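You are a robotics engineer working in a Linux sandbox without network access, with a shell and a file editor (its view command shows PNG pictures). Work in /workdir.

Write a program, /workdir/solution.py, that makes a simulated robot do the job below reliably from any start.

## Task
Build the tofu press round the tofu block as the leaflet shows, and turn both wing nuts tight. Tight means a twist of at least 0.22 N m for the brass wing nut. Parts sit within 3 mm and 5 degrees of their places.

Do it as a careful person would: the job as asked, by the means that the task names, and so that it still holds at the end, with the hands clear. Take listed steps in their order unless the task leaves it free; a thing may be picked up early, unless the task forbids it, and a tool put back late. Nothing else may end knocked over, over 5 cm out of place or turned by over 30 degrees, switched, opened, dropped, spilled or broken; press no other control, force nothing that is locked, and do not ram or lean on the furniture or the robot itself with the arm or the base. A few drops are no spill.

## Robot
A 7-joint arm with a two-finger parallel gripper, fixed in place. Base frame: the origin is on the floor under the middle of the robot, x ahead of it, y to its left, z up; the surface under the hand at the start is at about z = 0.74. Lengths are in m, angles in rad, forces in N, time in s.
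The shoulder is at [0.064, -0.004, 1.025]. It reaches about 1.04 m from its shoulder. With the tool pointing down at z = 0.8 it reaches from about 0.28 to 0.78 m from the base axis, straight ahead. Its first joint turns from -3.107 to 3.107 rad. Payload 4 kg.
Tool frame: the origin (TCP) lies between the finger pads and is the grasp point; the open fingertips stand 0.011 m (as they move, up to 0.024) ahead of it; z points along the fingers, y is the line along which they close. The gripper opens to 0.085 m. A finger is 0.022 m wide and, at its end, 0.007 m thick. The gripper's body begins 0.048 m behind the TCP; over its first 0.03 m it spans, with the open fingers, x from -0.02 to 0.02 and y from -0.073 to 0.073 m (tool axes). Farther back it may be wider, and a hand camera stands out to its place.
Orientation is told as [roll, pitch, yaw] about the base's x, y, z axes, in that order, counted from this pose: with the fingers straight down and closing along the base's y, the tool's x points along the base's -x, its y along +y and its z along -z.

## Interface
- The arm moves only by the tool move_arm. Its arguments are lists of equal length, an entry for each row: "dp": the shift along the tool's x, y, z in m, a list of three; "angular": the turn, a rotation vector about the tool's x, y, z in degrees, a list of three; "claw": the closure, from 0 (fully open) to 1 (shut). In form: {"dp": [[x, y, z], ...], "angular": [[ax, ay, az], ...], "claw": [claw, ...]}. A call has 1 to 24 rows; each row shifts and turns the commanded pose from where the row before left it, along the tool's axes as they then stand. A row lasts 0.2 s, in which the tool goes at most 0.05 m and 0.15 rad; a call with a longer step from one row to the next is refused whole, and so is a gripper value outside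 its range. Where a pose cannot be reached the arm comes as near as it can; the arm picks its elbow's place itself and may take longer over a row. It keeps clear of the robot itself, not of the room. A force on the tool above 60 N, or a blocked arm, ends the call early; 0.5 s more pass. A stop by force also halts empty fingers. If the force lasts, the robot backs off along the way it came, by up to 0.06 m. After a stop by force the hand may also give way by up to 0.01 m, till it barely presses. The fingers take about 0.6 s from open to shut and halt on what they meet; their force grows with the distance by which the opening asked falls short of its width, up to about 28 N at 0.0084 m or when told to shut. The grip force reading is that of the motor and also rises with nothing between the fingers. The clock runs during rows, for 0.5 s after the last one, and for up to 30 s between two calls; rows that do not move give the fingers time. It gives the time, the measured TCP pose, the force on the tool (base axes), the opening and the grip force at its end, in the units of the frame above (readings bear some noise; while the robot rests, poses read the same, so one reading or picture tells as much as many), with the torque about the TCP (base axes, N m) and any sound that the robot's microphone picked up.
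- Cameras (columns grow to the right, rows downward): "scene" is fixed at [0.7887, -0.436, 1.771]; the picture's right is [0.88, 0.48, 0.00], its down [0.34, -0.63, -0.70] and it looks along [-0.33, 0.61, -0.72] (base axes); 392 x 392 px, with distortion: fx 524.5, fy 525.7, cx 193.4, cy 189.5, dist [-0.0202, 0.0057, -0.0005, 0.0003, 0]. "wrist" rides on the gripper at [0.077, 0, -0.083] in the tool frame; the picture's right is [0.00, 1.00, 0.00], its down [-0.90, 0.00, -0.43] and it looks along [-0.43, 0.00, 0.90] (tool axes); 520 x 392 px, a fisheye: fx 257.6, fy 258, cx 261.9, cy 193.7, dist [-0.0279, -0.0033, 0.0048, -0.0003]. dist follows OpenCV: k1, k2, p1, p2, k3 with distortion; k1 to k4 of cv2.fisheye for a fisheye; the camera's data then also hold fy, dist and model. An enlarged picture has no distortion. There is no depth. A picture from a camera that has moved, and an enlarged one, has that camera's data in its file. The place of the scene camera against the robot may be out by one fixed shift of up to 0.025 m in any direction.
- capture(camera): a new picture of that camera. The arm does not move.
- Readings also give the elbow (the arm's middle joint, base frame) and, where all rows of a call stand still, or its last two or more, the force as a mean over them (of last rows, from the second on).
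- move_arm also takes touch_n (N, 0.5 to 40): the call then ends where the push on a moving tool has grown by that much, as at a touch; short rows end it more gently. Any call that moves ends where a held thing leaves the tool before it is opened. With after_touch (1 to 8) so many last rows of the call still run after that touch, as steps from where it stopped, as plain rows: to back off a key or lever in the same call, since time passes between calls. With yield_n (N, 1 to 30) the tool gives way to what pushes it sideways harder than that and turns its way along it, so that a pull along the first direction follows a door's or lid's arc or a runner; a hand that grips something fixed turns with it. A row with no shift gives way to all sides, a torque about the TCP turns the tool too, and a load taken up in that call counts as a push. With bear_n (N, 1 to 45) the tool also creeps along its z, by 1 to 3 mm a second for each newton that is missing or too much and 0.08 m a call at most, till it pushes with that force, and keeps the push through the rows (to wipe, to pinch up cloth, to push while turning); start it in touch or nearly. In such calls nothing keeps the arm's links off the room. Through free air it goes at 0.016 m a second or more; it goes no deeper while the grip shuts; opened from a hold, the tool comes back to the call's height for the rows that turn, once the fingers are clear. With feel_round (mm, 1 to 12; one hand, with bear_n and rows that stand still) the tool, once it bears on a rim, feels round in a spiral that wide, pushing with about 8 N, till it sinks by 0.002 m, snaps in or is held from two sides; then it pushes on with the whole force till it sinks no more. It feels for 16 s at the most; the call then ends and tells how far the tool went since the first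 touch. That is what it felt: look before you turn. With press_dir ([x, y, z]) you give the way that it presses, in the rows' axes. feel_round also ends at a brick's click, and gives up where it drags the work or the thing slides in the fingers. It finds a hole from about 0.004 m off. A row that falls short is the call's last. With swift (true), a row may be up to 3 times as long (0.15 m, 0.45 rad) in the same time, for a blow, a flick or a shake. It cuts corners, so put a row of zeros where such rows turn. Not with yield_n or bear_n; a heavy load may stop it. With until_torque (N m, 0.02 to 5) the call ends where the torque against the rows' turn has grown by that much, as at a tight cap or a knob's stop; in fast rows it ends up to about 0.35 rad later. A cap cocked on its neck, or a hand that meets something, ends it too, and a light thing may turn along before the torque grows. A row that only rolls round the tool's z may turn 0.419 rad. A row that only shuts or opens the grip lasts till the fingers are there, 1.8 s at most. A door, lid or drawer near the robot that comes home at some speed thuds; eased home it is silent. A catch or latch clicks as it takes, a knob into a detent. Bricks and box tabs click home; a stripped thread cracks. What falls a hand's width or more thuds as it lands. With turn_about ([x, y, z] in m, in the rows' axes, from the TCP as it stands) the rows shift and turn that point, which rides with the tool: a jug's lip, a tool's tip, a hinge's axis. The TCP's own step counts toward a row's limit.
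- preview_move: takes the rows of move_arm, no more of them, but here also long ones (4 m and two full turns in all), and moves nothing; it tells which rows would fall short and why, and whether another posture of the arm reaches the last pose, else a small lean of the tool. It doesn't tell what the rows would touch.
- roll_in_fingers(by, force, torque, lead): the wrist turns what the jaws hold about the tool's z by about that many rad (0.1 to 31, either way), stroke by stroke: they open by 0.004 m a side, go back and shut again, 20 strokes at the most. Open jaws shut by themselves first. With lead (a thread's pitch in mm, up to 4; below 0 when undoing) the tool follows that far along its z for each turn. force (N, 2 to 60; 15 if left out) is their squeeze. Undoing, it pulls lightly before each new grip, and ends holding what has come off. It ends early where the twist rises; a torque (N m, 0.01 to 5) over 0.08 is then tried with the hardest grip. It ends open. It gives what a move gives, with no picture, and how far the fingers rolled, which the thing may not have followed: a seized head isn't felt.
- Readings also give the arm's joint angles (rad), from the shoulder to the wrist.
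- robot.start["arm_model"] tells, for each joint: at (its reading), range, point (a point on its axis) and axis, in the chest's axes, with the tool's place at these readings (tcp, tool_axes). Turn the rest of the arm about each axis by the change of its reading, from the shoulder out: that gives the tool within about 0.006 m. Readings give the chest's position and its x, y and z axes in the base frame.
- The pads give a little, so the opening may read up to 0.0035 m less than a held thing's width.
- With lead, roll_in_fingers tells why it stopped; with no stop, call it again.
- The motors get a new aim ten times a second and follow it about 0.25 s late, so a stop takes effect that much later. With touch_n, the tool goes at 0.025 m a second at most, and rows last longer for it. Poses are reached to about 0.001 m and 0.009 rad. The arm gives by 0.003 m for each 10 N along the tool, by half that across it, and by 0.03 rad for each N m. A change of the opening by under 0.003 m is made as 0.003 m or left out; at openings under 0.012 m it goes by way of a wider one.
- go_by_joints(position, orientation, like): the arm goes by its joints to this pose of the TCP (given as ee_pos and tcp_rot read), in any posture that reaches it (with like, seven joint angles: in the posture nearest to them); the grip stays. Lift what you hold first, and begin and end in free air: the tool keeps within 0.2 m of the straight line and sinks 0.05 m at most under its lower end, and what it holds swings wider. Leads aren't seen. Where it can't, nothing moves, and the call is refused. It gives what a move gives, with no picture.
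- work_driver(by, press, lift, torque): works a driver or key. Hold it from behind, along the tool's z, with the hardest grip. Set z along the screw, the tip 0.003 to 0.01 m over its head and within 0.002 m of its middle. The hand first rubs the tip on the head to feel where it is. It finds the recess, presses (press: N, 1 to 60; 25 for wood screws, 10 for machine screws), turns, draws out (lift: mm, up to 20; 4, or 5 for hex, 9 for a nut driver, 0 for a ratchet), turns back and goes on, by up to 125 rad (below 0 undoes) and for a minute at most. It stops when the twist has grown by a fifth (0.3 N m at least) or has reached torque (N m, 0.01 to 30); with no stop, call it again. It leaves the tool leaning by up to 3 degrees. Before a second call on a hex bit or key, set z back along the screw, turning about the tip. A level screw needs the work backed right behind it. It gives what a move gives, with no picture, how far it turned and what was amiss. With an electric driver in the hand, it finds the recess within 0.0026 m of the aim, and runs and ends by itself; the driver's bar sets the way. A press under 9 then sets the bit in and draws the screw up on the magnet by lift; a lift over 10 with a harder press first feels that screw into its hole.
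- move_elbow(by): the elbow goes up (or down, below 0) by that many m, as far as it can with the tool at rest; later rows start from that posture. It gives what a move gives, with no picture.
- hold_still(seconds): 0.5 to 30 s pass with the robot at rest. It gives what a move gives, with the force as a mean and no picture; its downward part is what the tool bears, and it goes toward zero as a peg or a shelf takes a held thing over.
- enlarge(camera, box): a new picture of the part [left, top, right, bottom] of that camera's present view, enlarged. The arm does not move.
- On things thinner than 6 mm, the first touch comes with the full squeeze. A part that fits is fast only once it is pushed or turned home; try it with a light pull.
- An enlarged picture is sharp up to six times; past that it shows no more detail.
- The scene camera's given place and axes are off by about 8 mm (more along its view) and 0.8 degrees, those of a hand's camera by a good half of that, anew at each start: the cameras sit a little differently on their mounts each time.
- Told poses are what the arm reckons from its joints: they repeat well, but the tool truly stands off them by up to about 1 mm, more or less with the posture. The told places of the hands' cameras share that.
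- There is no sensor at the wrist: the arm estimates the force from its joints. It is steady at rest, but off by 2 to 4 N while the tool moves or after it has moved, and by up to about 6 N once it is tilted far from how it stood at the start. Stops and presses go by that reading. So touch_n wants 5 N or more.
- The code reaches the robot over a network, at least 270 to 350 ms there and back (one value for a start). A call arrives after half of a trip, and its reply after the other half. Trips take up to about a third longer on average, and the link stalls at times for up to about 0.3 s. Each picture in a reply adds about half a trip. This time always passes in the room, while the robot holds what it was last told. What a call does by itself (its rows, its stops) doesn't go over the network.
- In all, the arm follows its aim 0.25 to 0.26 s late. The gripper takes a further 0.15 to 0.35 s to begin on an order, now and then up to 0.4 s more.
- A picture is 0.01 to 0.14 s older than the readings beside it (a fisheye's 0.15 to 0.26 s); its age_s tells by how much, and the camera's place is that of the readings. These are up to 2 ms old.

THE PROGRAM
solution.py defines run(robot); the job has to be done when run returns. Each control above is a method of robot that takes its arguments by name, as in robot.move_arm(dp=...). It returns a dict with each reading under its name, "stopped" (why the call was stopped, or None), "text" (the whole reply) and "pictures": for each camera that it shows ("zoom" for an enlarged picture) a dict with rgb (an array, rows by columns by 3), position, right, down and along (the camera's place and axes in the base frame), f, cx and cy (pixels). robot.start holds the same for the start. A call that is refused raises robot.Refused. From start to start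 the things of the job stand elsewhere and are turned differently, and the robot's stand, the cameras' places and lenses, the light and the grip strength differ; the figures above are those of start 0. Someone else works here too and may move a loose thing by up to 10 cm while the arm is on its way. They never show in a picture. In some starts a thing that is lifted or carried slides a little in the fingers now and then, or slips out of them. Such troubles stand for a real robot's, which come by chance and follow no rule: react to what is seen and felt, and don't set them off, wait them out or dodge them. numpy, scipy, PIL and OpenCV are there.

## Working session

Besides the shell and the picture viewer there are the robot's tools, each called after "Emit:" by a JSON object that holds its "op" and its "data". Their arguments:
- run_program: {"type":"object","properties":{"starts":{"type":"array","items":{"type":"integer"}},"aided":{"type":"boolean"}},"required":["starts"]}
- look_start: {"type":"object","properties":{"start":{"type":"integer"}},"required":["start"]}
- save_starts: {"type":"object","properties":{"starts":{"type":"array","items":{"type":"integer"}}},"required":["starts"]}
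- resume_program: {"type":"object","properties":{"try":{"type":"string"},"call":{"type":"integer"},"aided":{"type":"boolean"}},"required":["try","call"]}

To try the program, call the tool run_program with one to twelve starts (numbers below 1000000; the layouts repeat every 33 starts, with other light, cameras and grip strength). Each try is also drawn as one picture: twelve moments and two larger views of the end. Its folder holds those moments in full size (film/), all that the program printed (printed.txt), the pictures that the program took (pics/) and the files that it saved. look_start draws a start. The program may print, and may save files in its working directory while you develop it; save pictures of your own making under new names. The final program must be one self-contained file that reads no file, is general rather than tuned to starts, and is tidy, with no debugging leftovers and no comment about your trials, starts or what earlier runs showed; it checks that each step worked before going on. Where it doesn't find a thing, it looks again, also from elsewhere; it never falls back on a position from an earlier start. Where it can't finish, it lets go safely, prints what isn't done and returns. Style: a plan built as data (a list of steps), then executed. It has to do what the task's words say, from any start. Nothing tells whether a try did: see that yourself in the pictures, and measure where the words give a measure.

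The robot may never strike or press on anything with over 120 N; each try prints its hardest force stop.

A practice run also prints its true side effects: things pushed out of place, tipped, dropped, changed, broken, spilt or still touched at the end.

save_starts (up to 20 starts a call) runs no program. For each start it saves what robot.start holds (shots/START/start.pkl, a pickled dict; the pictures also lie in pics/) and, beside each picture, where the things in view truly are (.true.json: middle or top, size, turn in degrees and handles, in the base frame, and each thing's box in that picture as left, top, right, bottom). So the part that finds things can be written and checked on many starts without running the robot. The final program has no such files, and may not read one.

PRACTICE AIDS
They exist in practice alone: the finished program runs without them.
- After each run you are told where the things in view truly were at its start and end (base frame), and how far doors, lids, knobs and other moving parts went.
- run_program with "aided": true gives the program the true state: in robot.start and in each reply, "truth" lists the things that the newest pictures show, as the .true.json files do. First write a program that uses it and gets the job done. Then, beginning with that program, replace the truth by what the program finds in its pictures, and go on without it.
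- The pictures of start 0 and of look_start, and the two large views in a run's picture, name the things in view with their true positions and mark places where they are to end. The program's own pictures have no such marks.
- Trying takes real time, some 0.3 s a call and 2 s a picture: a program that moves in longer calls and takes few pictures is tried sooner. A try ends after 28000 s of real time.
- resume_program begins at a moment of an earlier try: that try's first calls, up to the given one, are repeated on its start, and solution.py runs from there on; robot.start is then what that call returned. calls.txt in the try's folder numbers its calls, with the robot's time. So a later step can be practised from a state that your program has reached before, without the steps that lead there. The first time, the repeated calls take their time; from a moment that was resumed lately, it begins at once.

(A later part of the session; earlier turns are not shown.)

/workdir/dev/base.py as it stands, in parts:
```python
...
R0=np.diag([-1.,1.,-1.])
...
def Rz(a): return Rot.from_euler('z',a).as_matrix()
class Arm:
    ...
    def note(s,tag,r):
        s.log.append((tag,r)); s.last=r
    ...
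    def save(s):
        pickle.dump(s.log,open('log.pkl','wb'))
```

```bash
cd /workdir/runs/004_start2; ls . pics; head -c 2500 printed.txt; cat calls.txt
```

```text
.:
calls.txt
film
film.png
log.pkl
pics
printed.txt
solution.py

pics:
000_scene.json
000_scene.png
000_wrist.json
000_wrist.png
001_zoom.json
001_zoom.png
006_wrist.json
006_wrist.png
007_zoom.json
007_zoom.png
008_zoom.json
008_zoom.png
009_zoom.json
009_zoom.png
010_zoom.json
010_zoom.png
011_zoom.json
011_zoom.png
2.79 times; it has an f, cx and cy of its own
{'position': array([-0.245 ,  0.9707,  2.1353]), 'right': array([-0.8036, -0.5951,  0.    ]), 'down': array([-0.4566,  0.6166, -0.6414]), 'along': array([ 0.3817, -0.5154, -0.7672]), 'f': 1463.7, 'cx': 457.3, 'cy': 361.9, 'age_s': 0.106} (392, 392, 3)
clock: 3.0
ee_pos: [0.4892, 0.0714, 1.0826]
tcp_rot: [-0.002, -0.002, 1.047]
wrist_force: [-1.3, 1.0, 0.0]
wrist_torque: [-0.15, -0.2, 0.02]
opening: 0.0852
gripper_force: 0.0
joint angles: [-0.482, 1.042, -2.009, 1.367, 1.08, 2.049, 3.061]
elbow: [0.372, -0.1799, 1.2422]
out of reach, approached as far as the arm can: row 9 (row 9: joint 6, 7 at its end (1 is at the shoulder); short by 0.007 m and 0.14 rad)
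joints allow a turn about the tool's z of: [6.283, 0.0]
chest position: [0.0002, -0.0, 1.0246]
chest axes: [[1.0, 0.0, 0.0], [0.0, 1.0, 0.0], [0.0, 0.0, 1.0]] ['stopped', 'text', 'clock', 'ee_pos', 'tcp_rot', 'wrist_force', 'wrist_torque', 'opening', 'gripper_force', 'joint angles', 'elbow', 'out of reach, approached as far as the arm can', "joints allow a turn about the tool's z of", 'chest position', 'chest axes', 'truth', 'pictures'] []
clock: 6.2
ee_pos: [0.5323, 0.0456, 1.0831]
tcp_rot: [0.002, -0.349, -0.529]
wrist_force: [-0.7, 0.5, 0.3]
wrist_torque: [-0.18, -0.09, 0.07]
opening: 0.0852
gripper_force: 0.1
joint angles: [-0.623, 0.672, -1.593, 1.541, 1.019, 1.571, 1.672]
elbow: [0.2609, -0.16, 1.358]
joints allow a turn about the tool's z of: [5.236, -1.571]
chest position: [0.0002, -0.0, 1.0246]
chest axes: [[1.0, 0.0, 0.0], [0.0, 1.0, 0.0], [0.0, 0.0, 1.0]]
clock: 7.6
ee_pos: [0.5937, 0.011, 1.0028]
tcp_rot: [0.0, -0.347, -0.529]
wrist_force: [-1.2, 0.8, -0.4]
wrist_torque: [-0.4, -0.11, 0.07]
opening: 0.0852
gripper_force: 0.1
joint angles: [-0.597, 0.836, -1.461, 1.555, 1.176, 1.452, 1.693]
elbow: [0.308, -0.1821, 1.3118]
joints allow a turn about the tool's z of: [5.236, -1.396]
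chest position: [0.0002, -0.0, 1.0246]
chest axes: [[1.0, 0.0, 0.0], [0.0, 1.0, 0.0], [0.0, 0.0, 1.0]]
taken
1.21 times; it has an f, cx and cy of its own
{'position': array([0.5061, 0.061 , 1.0543]), 'right': array([0.504 , 0.8637, 0.0011]), 'down': array([ 0.6053, -0.354 ,  0.7129]), 'along': array([ 0.6162, -0.3587, -0.7012]), 'f': 311.2, 'cx': 264.2, 'cy': 257.0, 'age_s': 0.196} (520, 520, 3)
2.41 times; it has an f, cx and cy of its own
{'position': array([0.5061, 0.0611, 1.0544]), 'right': array([0.504 , 0.8637, 0.001 ]), 'down': array([ 0.6053, -0.3539,  0.713 ]), 'a1 0.1 s enlarge
2 3.0 s move_arm
3 6.2 s move_arm
4 7.6 s move_arm
5 7.8 s capture
6 8.3 s enlarge
7 8.7 s enlarge
8 9.1 s enlarge
9 9.5 s enlarge
10 9.9 s enlarge
```

View /workdir/runs/004_start2/pics/007_zoom.png

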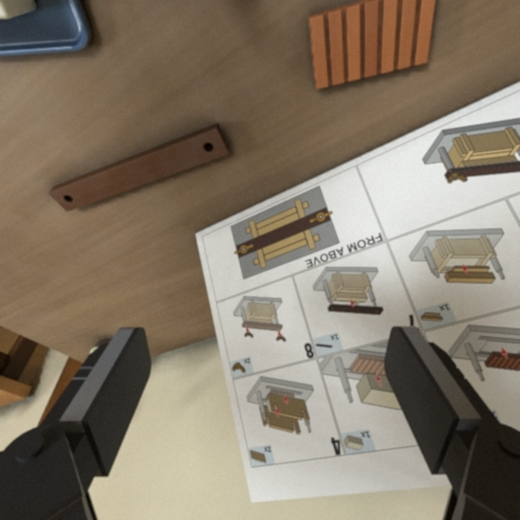

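View /workdir/runs/004_start2/pics/001_zoom.png

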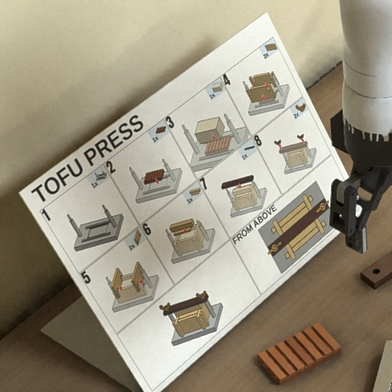

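```bash
cd /workdir; cat >> dev/base.py <<'E'
def cam_of(pic):
    return np.array(pic['position'],float),np.array([pic['right'],pic['down'],pic['along']],float)
def project(pic,P):
    c,M=cam_of(pic); q=(np.atleast_2d(P)-c)@M.T
    x,y=q[:,0]/q[:,2],q[:,1]/q[:,2]
    if pic.get('model')=='fisheye':
        r=np.hypot(x,y)+1e-12; t=np.arctan(r); k=pic['dist']
        s=t*(1+k[0]*t**2+k[1]*t**4+k[2]*t**6+k[3]*t**8)/r; x,y=x*s,y*s
    return np.c_[pic['f']*x+pic['cx'],pic.get('fy',pic['f'])*y+pic['cy']]
CAM_T=np.array([0.077,0,-0.083]); 
def aim(target,dist,az,el):
    """tool pose with the camera looking at target from azimuth az (direction of view), elevation el below horizontal"""
    along=np.array([np.cos(az)*np.cos(el),np.sin(az)*np.cos(el),-np.sin(el)])
    R=Rz(az)@Rot.from_euler('y',-(np.pi/2-el)+0.445).as_matrix()@R0
    c=np.array(target)-dist*along
    return c-R@CAM_T,R
def zoom(a,P,half,tag):
    pic=a.wide
    uv=project(pic,P)[0]; d=np.linalg.norm(np.array(P)-pic['position']); h=max(half/d*257,43)
    r=a.r.enlarge(camera='wrist',box=[int(max(uv[0]-h,0)),int(max(uv[1]-h,0)),int(min(uv[0]+h,519)),int(min(uv[1]+h,391))]); a.note(tag,r)
    print(tag,r['text'][:12])
def wide(a,tag='wide'):
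    r=a.r.capture(camera='wrist'); a.note(tag,r); a.wide=r['pictures']['wrist']
def goj(a,p,R,like=None):
    rpy=Rot.from_matrix(R@R0.T).as_euler('xyz')
    kw={} if like is None else dict(like=list(like))
    r=a.r.go_by_joints(position=list(map(float,p)),orientation=list(map(float,rpy)),**kw); a.note('goj',r); a.p=np.array(p); a.R=R
    print('goj',np.round(p,3),np.round(rpy,2),r['ee_pos'],r['tcp_rot'],r['joint angles'],r['clock'])
    return r
E
cat dev/base.py > solution.py; cat >> solution.py <<'E'
def run(robot):
    a=Arm(robot)
    c=np.array([0.785,0.058,0.873])
    p,R=aim(c,0.33,0,0.75); goj(a,p,R); wide(a)
    up=np.array([0.17,0,0.265]); up/=np.linalg.norm(up)
    zoom(a,c,0.22,'all')
    for v in (0.06,-0.02):
        for y in (0.15,0.05,-0.05,-0.15):
            zoom(a,c+v*up+[0,y,0],0.06,'panel')
    for y in (0.1,-0.1): zoom(a,c-0.11*up+[0,y,0],0.08,'panel')
    a.save()
E
```

```text
(no output)
```

Emit:
{"op": "run_program", "data": {"starts": [2]}}

```text
start 2: the program ran to its end; ended at 7 s after 13 calls; force stops 0; side effects: none; picture: runs/005_start2/film.png
truly, at the start (base frame, m): steel press bed middle [0.417, 0.099, 0.805], turned 116.0 degrees; slatted drain board middle [0.601, 0.104, 0.747], turned -107.0 degrees; firm tofu block middle [0.411, -0.133, 0.765], turned -120.0 degrees; long side board middle [0.57, 0.385, 0.78], turned -124.0 degrees; long side board middle [0.612, 0.357, 0.78], turned -124.0 degrees; short end board middle [0.487, 0.441, 0.776], turned -124.0 degrees; short end board middle [0.529, 0.413, 0.776], turned -124.0 degrees; press lid middle [0.357, -0.296, 0.755], turned -29.0 degrees; dark cross bar middle [0.591, -0.147, 0.747], turned 80.0 degrees; brass wing nut middle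 [0.348, 0.27, 0.749], turned -104.0 degrees; brass wing nut middle [0.301, 0.436, 0.749], turned 60.0 degrees; blue tofu dish middle [0.411, -0.133, 0.745], turned -117.0 degrees; leaflet middle [0.794, 0.058, 0.873], turned -91.0 degrees; board rack middle [0.549, 0.399, 0.749], turned -124.0 degrees
truly, at the end (base frame, m): steel press bed middle [0.417, 0.099, 0.805], turned 116.0 degrees; slatted drain board middle [0.601, 0.104, 0.747], turned -107.0 degrees; firm tofu block middle [0.411, -0.133, 0.765], turned -120.0 degrees; long side board middle [0.57, 0.385, 0.78], turned -124.0 degrees; long side board middle [0.612, 0.357, 0.78], turned -124.0 degrees; short end board middle [0.487, 0.441, 0.776], turned -124.0 degrees; short end board middle [0.529, 0.413, 0.776], turned -124.0 degrees; press lid middle [0.357, -0.296, 0.755], turned -29.0 degrees; dark cross bar middle [0.591, -0.147, 0.747], turned 80.0 degrees; brass wing nut middle [0.348, 0.27, 0.749], turned -104.0 degrees; brass wing nut middle [0.301, 0.436, 0.749], turned 60.0 degrees; leaflet middle [0.794, 0.058, 0.873], turned -91.0 degrees; blue tofu dish middle [0.411, -0.133, 0.745], turned -117.0 degrees
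goj [0.646 0.058 1.049] [ 0.   -0.38  0.  ] [0.6466, 0.0582, 1.0487] [0.002, -0.368, -0.005] [-0.454, 0.623, -1.044, 1.354, 0.745, 1.15, 2.519] 1.7
all 0.99 times; 
panel 4.35 times; 
panel 5.04 times; 
panel 5.04 times; 
panel 4.42 times; 
panel 4.70 times; 
panel 5.39 times; 
panel 5.36 times; 
panel 4.71 times; 
panel 3.78 times; 
panel 3.82 times;
```

```bash
cd /workdir; cat > dev/sheet.py <<'E'
import sys,cv2,numpy as np
out=sys.argv[1]; cols=int(sys.argv[2]); rot=int(sys.argv[3]); sz=int(sys.argv[4])
ims=[]
for f in sys.argv[5:]:
    im=cv2.imread(f)
    if rot: im=im[::-1,::-1].copy()
    s=sz/max(im.shape[:2]); im=cv2.resize(im,None,fx=s,fy=s,interpolation=cv2.INTER_AREA if s<1 else cv2.INTER_CUBIC)
    c=np.zeros((sz,sz,3),np.uint8); c[:im.shape[0],:im.shape[1]]=im[:sz,:sz]
    cv2.putText(c,f.split('/')[-1][:-4],(4,14),0,0.45,(0,255,255),1); ims.append(c)
while len(ims)%cols: ims.append(np.zeros_like(ims[0]))
cv2.imwrite(out,np.vstack([np.hstack(ims[i:i+cols]) for i in range(0,len(ims),cols)]))
E
ls runs/005_start2/pics | grep png | tr '\n' ' '; python3 dev/sheet.py out/a.png 4 1 480 $(ls runs/005_start2/pics/*zoom.png | tail -10)
```

```text
000_scene.png 000_wrist.png 002_wrist.png 003_zoom.png 004_zoom.png 005_zoom.png 006_zoom.png 007_zoom.png 008_zoom.png 009_zoom.png 010_zoom.png 012_zoom.png 013_zoom.png 014_zoom.png 
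```

View /workdir/out/a.png

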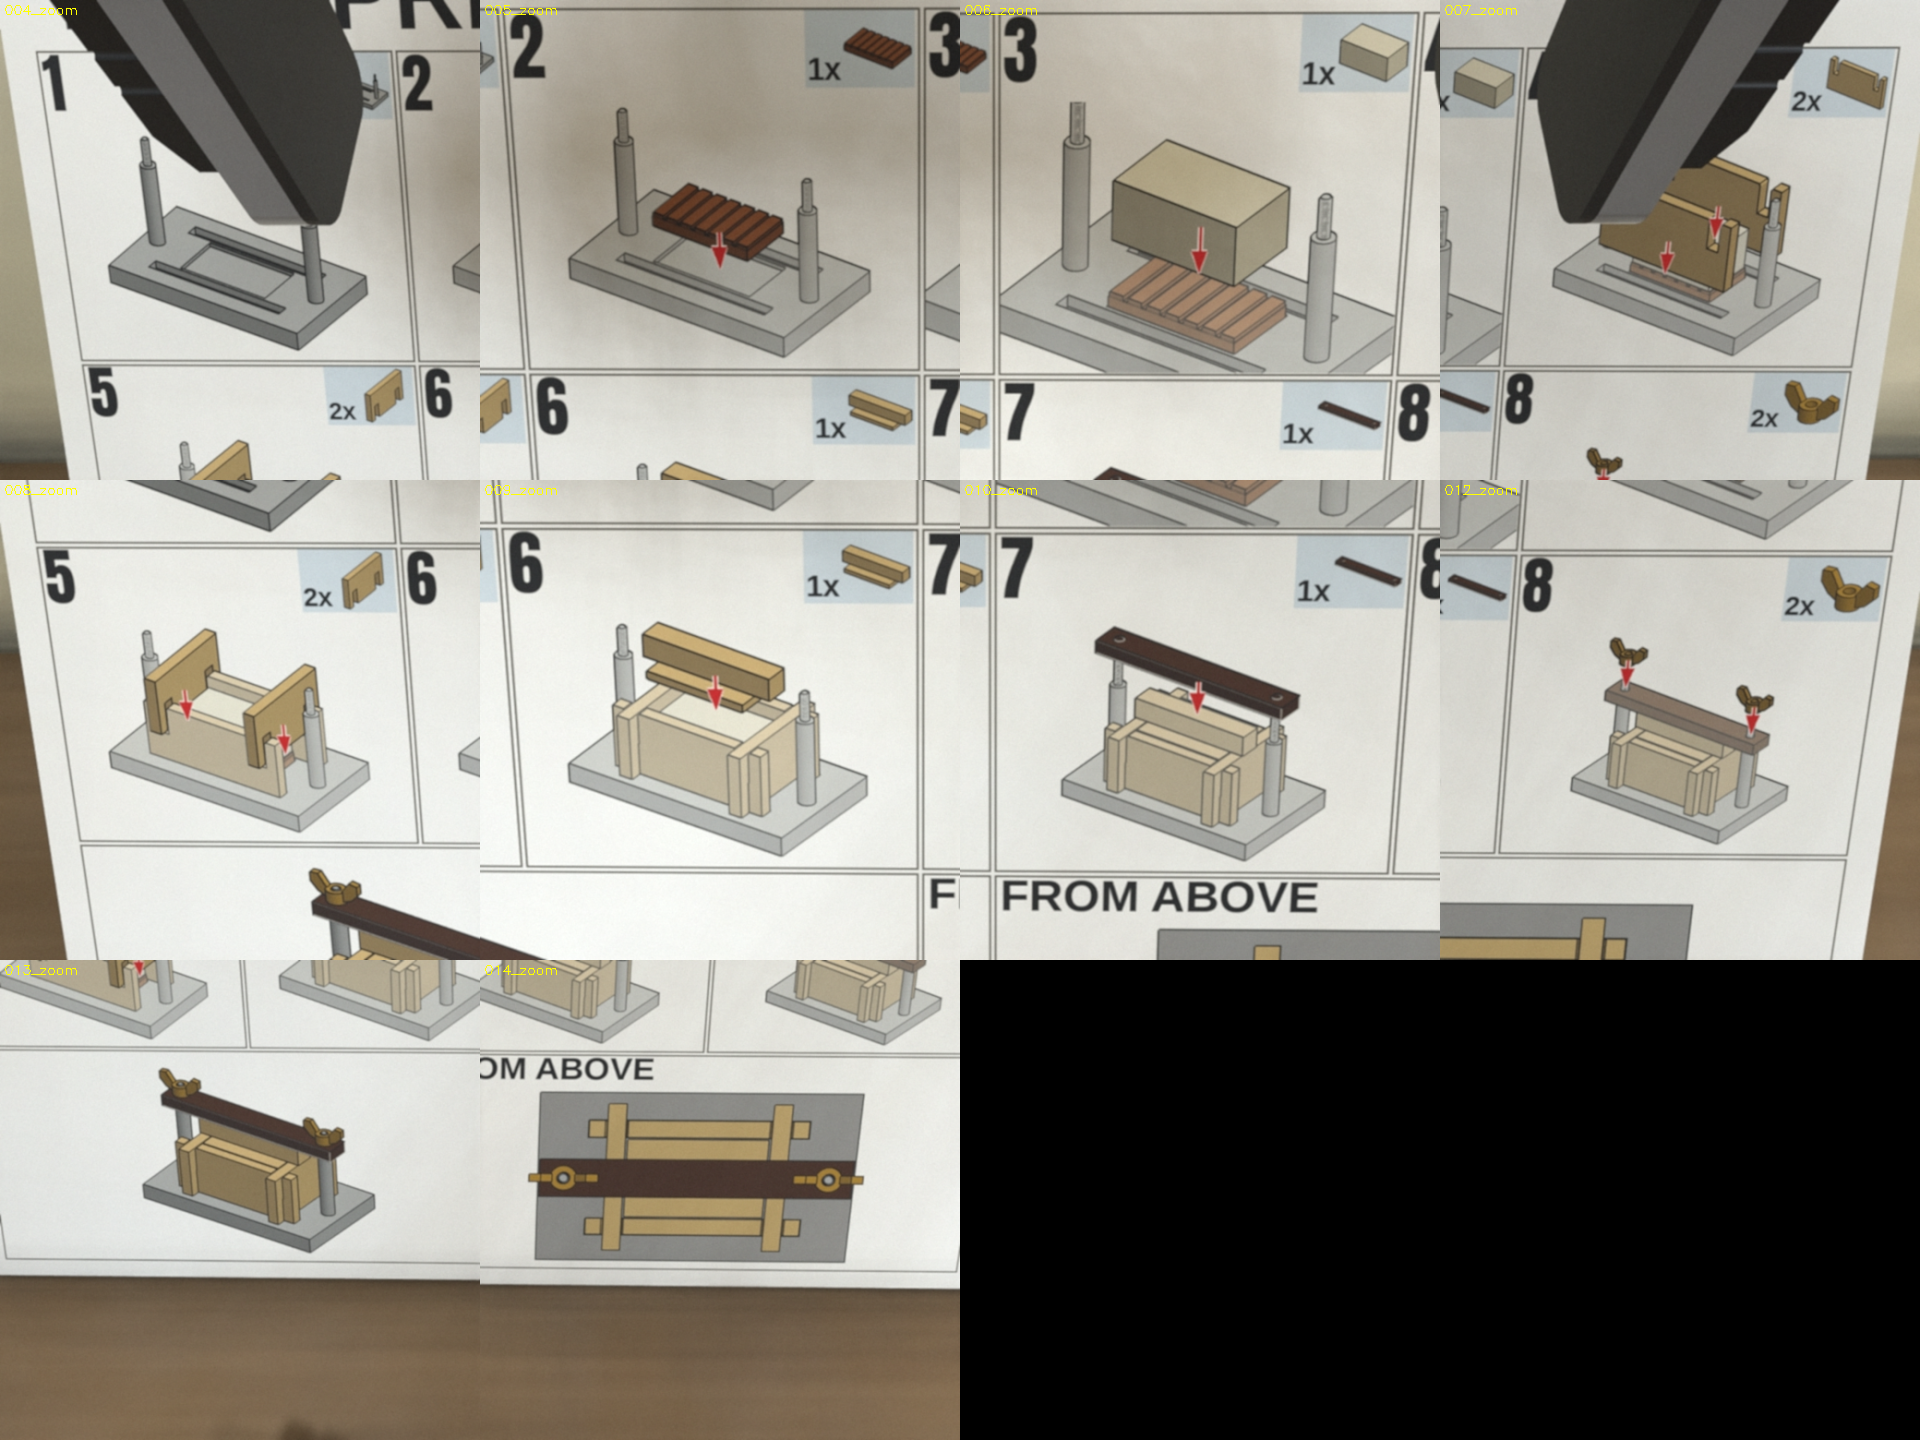

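```bash
cd /workdir; cat dev/base.py > solution.py; cat >> solution.py <<'E'
def run(robot):
    a=Arm(robot)
    T={}
    for t in robot.start['truth'] if isinstance(robot.start['truth'],list) else robot.start['truth']['things']:
        T.setdefault(t['name'],[]).append(t)
    print(T['brass wing nut'])
    def view(c,d,az,el,halves,tag):
        p,R=aim(c,d,az,el)
        try: goj(a,p,R)
        except robot.Refused as e: print('refused',tag,e); return
        wide(a,tag+'_w')
        for off,h in halves: zoom(a,np.array(c)+off,h,tag)
    Z=np.zeros(3)
    n=T['brass wing nut'][0]; y=np.radians(n['yaw'])
    view(n['centre'],0.2,0.6,np.pi/2-0.05,[(Z,0.035)],'nut')
    view(n['centre'],0.25,0.6,0.9,[(Z,0.035)],'nut')
    view(n['centre'],0.25,-1.0,0.9,[(Z,0.035)],'nut')
    view(n['centre'],0.25,-2.5,0.9,[(Z,0.035)],'nut')
    b=T['steel press bed'][0]; y=np.radians(b['yaw']); c=np.array(b['centre']); c[2]=0.76; u=np.array([np.cos(y),np.sin(y),0])
    view(c,0.3,y-np.pi/2,np.pi/2,[(Z,0.12),(0.06*u,0.06),(-0.06*u,0.06)],'bed')
    view(c+[0,0,0.03],0.32,y-np.pi/2,0.8,[(Z,0.12),(0.085*u+[0,0,0.05],0.05),(-0.085*u+[0,0,0.05],0.05),(0.05*u-[0,0,0.03],0.05)],'bed')
    view(c+[0,0,0.0],0.34,y-np.pi,1.0,[(Z,0.12),(Z,0.05)],'bed')
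    b=T['board rack'][0]; y=np.radians(b['yaw']); c=np.array(b['centre']); c[2]=0.78
    view(c,0.3,y+np.pi/2,np.pi/2,[(Z,0.13)],'rack')
    view(c,0.33,y+np.pi/2,0.8,[(Z,0.12)],'rack')
    view(c,0.33,y-np.pi/2,0.9,[(Z,0.12)],'rack')
    view(c,0.33,y+np.pi,0.9,[(Z,0.12)],'rack')
    b=T['press lid'][0]; y=np.radians(b['yaw']); c=np.array(b['centre'])
    view(c,0.25,y,np.pi/2,[(Z,0.075)],'lid')
    view(c,0.28,y,0.8,[(Z,0.075)],'lid')
    view(c,0.28,y-np.pi/2,0.8,[(Z,0.075)],'lid')
    b=T['firm tofu block'][0]; y=np.radians(b['yaw']); c=np.array(b['centre'])
    view(c,0.28,y+np.pi/2,0.9,[(Z,0.09)],'tofu')
    b=T['dark cross bar'][0]; y=np.radians(b['yaw']); c=np.array(b['centre'])
    view(c,0.28,y-np.pi/2,np.pi/2,[(Z,0.12)],'bar')
    b=T['slatted drain board'][0]; y=np.radians(b['yaw']); c=np.array(b['centre'])
    view(c,0.28,y+np.pi/2,1.0,[(Z,0.06)],'drain')
    a.save()
E
```

```text
(no output)
```

Emit:
{"op": "run_program", "data": {"starts": [2], "aided": true}}

```text
start 2: the program ran to its end; ended at 102 s after 53 calls; force stops 0; side effects: none; picture: runs/006_start2/film.png
truly, at the start (base frame, m): steel press bed middle [0.417, 0.099, 0.805], turned 116.0 degrees; slatted drain board middle [0.601, 0.104, 0.747], turned -107.0 degrees; firm tofu block middle [0.411, -0.133, 0.765], turned -120.0 degrees; long side board middle [0.57, 0.385, 0.78], turned -124.0 degrees; long side board middle [0.612, 0.357, 0.78], turned -124.0 degrees; short end board middle [0.487, 0.441, 0.776], turned -124.0 degrees; short end board middle [0.529, 0.413, 0.776], turned -124.0 degrees; press lid middle [0.357, -0.296, 0.755], turned -29.0 degrees; dark cross bar middle [0.591, -0.147, 0.747], turned 80.0 degrees; brass wing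 nut middle [0.348, 0.27, 0.749], turned -104.0 degrees; brass wing nut middle [0.301, 0.436, 0.749], turned 60.0 degrees; blue tofu dish middle [0.411, -0.133, 0.745], turned -117.0 degrees; leaflet middle [0.794, 0.058, 0.873], turned -91.0 degrees; board rack middle [0.549, 0.399, 0.749], turned -124.0 degrees
truly, at the end (base frame, m): steel press bed middle [0.417, 0.099, 0.805], turned 116.0 degrees; slatted drain board middle [0.601, 0.104, 0.747], turned -107.0 degrees; firm tofu block middle [0.411, -0.133, 0.765], turned -120.0 degrees; long side board middle [0.57, 0.385, 0.78], turned -124.0 degrees; long side board middle [0.612, 0.357, 0.78], turned -124.0 degrees; short end board middle [0.487, 0.441, 0.776], turned -124.0 degrees; short end board middle [0.529, 0.413, 0.776], turned -124.0 degrees; press lid middle [0.357, -0.296, 0.755], turned -29.0 degrees; dark cross bar middle [0.591, -0.147, 0.747], turned 80.0 degrees; brass wing nut middle [0.348, 0.27, 0.749], turned -104.0 degrees; brass wing nut middle [0.301, 0.436, 0.749], turned 60.0 degrees; leaflet middle [0.794, 0.058, 0.873], turned -91.0 degrees; board rack middle [0.549, 0.399, 0.749], turned -124.0 degrees; blue tofu dish middle [0.411, -0.133, 0.745], turned -117.0 degrees
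 ] [0.2972, 0.2347, 0.8814] [0.002, -0.223, 0.597] [-0.012, 0.374, -1.038, 2.293, 0.791, 0.574, 2.121] 7.1
nut 5.92 times; 
goj [0.315 0.322 0.881] [ 0.   -0.23 -1.  ] [0.3143, 0.3223, 0.8808] [0.0, -0.223, -0.998] [1.07, 0.504, 0.031, 1.798, 0.225, 0.955, 0.96] 12.3
nut 5.92 times; 
goj [0.397 0.307 0.881] [ 0.   -0.23 -2.5 ] [0.3979, 0.3071, 0.8811] [-0.003, -0.229, -2.496] [0.969, 0.695, 0.421, 1.484, -0.272, 1.255, 0.155] 16.4
nut 5.93 times; 
goj [0.447 0.114 0.952] [-0.    0.44  0.45] [0.4476, 0.1132, 0.9518] [0.002, 0.447, 0.454] [0.846, 0.801, 1.011, 1.389, -0.417, 1.681, -2.517] 25.9
bed 2.24 times; 
bed 4.78 times; 
bed 4.78 times; 
goj [0.306 0.045 0.966] [-0.   -0.33  0.45] [0.3061, 0.0446, 0.9655] [0.002, -0.328, 0.454] [-0.234, -0.253, -0.168, 2.405, -0.311, 0.724, -2.416] 31.6
bed 2.41 times; 
bed 5.21 times; 
bed 5.19 times; 
bed 5.74 times; 
goj [0.375 0.186 0.973] [ 0.   -0.13 -1.12] [0.3743, 0.1862, 0.9735] [0.002, -0.126, -1.119] [-0.124, 0.403, -1.03, 1.829, 0.496, 1.196, 0.939] 44.3
bed 2.61 times; 
bed 5.93 times; 
goj [0.577 0.38  0.972] [-0.    0.45 -0.59] [0.5766, 0.3804, 0.9721] [-0.003, 0.445, -0.595] [0.45, 1.22, -0.054, 0.089, -0.375, 2.03, 1.937] 50.8
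rack 2.00 times; 
goj [0.441 0.472 0.963] [-0.   -0.33 -0.59] [0.441, 0.4722, 0.9625] [-0.004, -0.326, -0.595] [1.072, 0.792, 0.04, 0.984, 0.3, 1.4, 1.447] 54.8
rack 2.51 times; 
refused rack it found no way there; nothing moved
goj [0.487 0.307 0.975] [ 0.   -0.23  0.98] [0.4868, 0.3065, 0.9747] [-0.003, -0.229, 0.981] [1.131, 0.524, 0.873, 1.597, -0.606, 1.065, -2.262] 67.6
rack 2.51 times; 
goj [ 0.387 -0.312  0.897] [ 0.    0.44 -0.51] [0.3869, -0.3125, 0.8966] [-0.002, 0.445, -0.504] [-0.283, 0.929, 0.895, 1.264, -0.438, 1.625, -2.505] 73.0
lid 3.13 times; 
goj [ 0.273 -0.25   0.902] [ 0.   -0.33 -0.51] [0.2729, -0.2494, 0.9025] [0.003, -0.33, -0.506] [-1.206, 0.113, -0.201, 2.368, -0.361, 0.396, -2.321] 78.4
lid 3.57 times; 
goj [ 0.403 -0.212  0.902] [ 0.   -0.33 -2.08] [0.4032, -0.2126, 0.9019] [0.002, -0.327, -2.079] [-0.775, 0.532, -0.661, 1.854, 0.716, 1.101, 0.817] 89.3
lid 3.57 times; 
goj [ 0.341 -0.093  0.921] [ 0.   -0.23 -0.52] [0.3415, -0.0926, 0.9207] [0.004, -0.225, -0.524] [-1.545, 0.281, -1.482, 2.314, 0.613, 0.679, 2.253] 95.2
tofu 2.89 times; 
refused bar it found no way there; nothing moved
goj [0.539 0.123 0.91 ] [ 0.   -0.13 -0.3 ] [0.5401, 0.1232, 0.9101] [0.0, -0.127, -0.3] [-0.209, 0.646, -0.808, 1.644, 0.648, 1.018, 2.026] 100.6
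drain 4.54 times;
```

```bash
cd /workdir; ls runs; Z=($(ls runs/006_start2/pics/*zoom.png)); echo ${#Z[@]}; python3 dev/sheet.py out/a.png 4 1 480 ${Z[@]:0:12};  python3 dev/sheet.py out/b.png 4 1 480 ${Z[@]:12:12}; head -c 900 runs/006_start2/printed.txt
```

```text
002_start1
004_start2
005_start2
006_start2
21
[{'name': 'brass wing nut', 'centre': [0.348, 0.27, 0.749], 'size': [0.046, 0.018, 0.024], 'yaw': -104.0, 'tilt': 90, 'foot_top_z': [0.74, 0.758]}, {'name': 'brass wing nut', 'centre': [0.301, 0.436, 0.749], 'size': [0.046, 0.018, 0.024], 'yaw': 60.0, 'tilt': 90, 'foot_top_z': [0.74, 0.758]}]
goj [0.372 0.286 0.843] [0.  0.4 0.6] [0.3722, 0.2869, 0.8421] [-0.003, 0.392, 0.602] [0.216, 1.03, -1.004, 1.442, 0.637, 1.47, 2.454] 2.7
nut 5.59 times; 
goj [0.297 0.235 0.881] [ 0.   -0.23  0.6 ] [0.2972, 0.2347, 0.8814] [0.002, -0.223, 0.597] [-0.012, 0.374, -1.038, 2.293, 0.791, 0.574, 2.121] 7.1
nut 5.92 times; 
goj [0.315 0.322 0.881] [ 0.   -0.23 -1.  ] [0.3143, 0.3223, 0.8808] [0.0, -0.223, -0.998] [1.07, 0.504, 0.031, 1.798, 0.225, 0.955, 0.96] 12.3
nut 5.92 times; 
goj [0.397 0.307 0.881] [ 0.   -0.23 -2.5 ] [0.3979, 0.3071, 0.8811] [-0.003, -0.229, -2.496] [0.969, 0.695, 0.421, 1.484, -
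```

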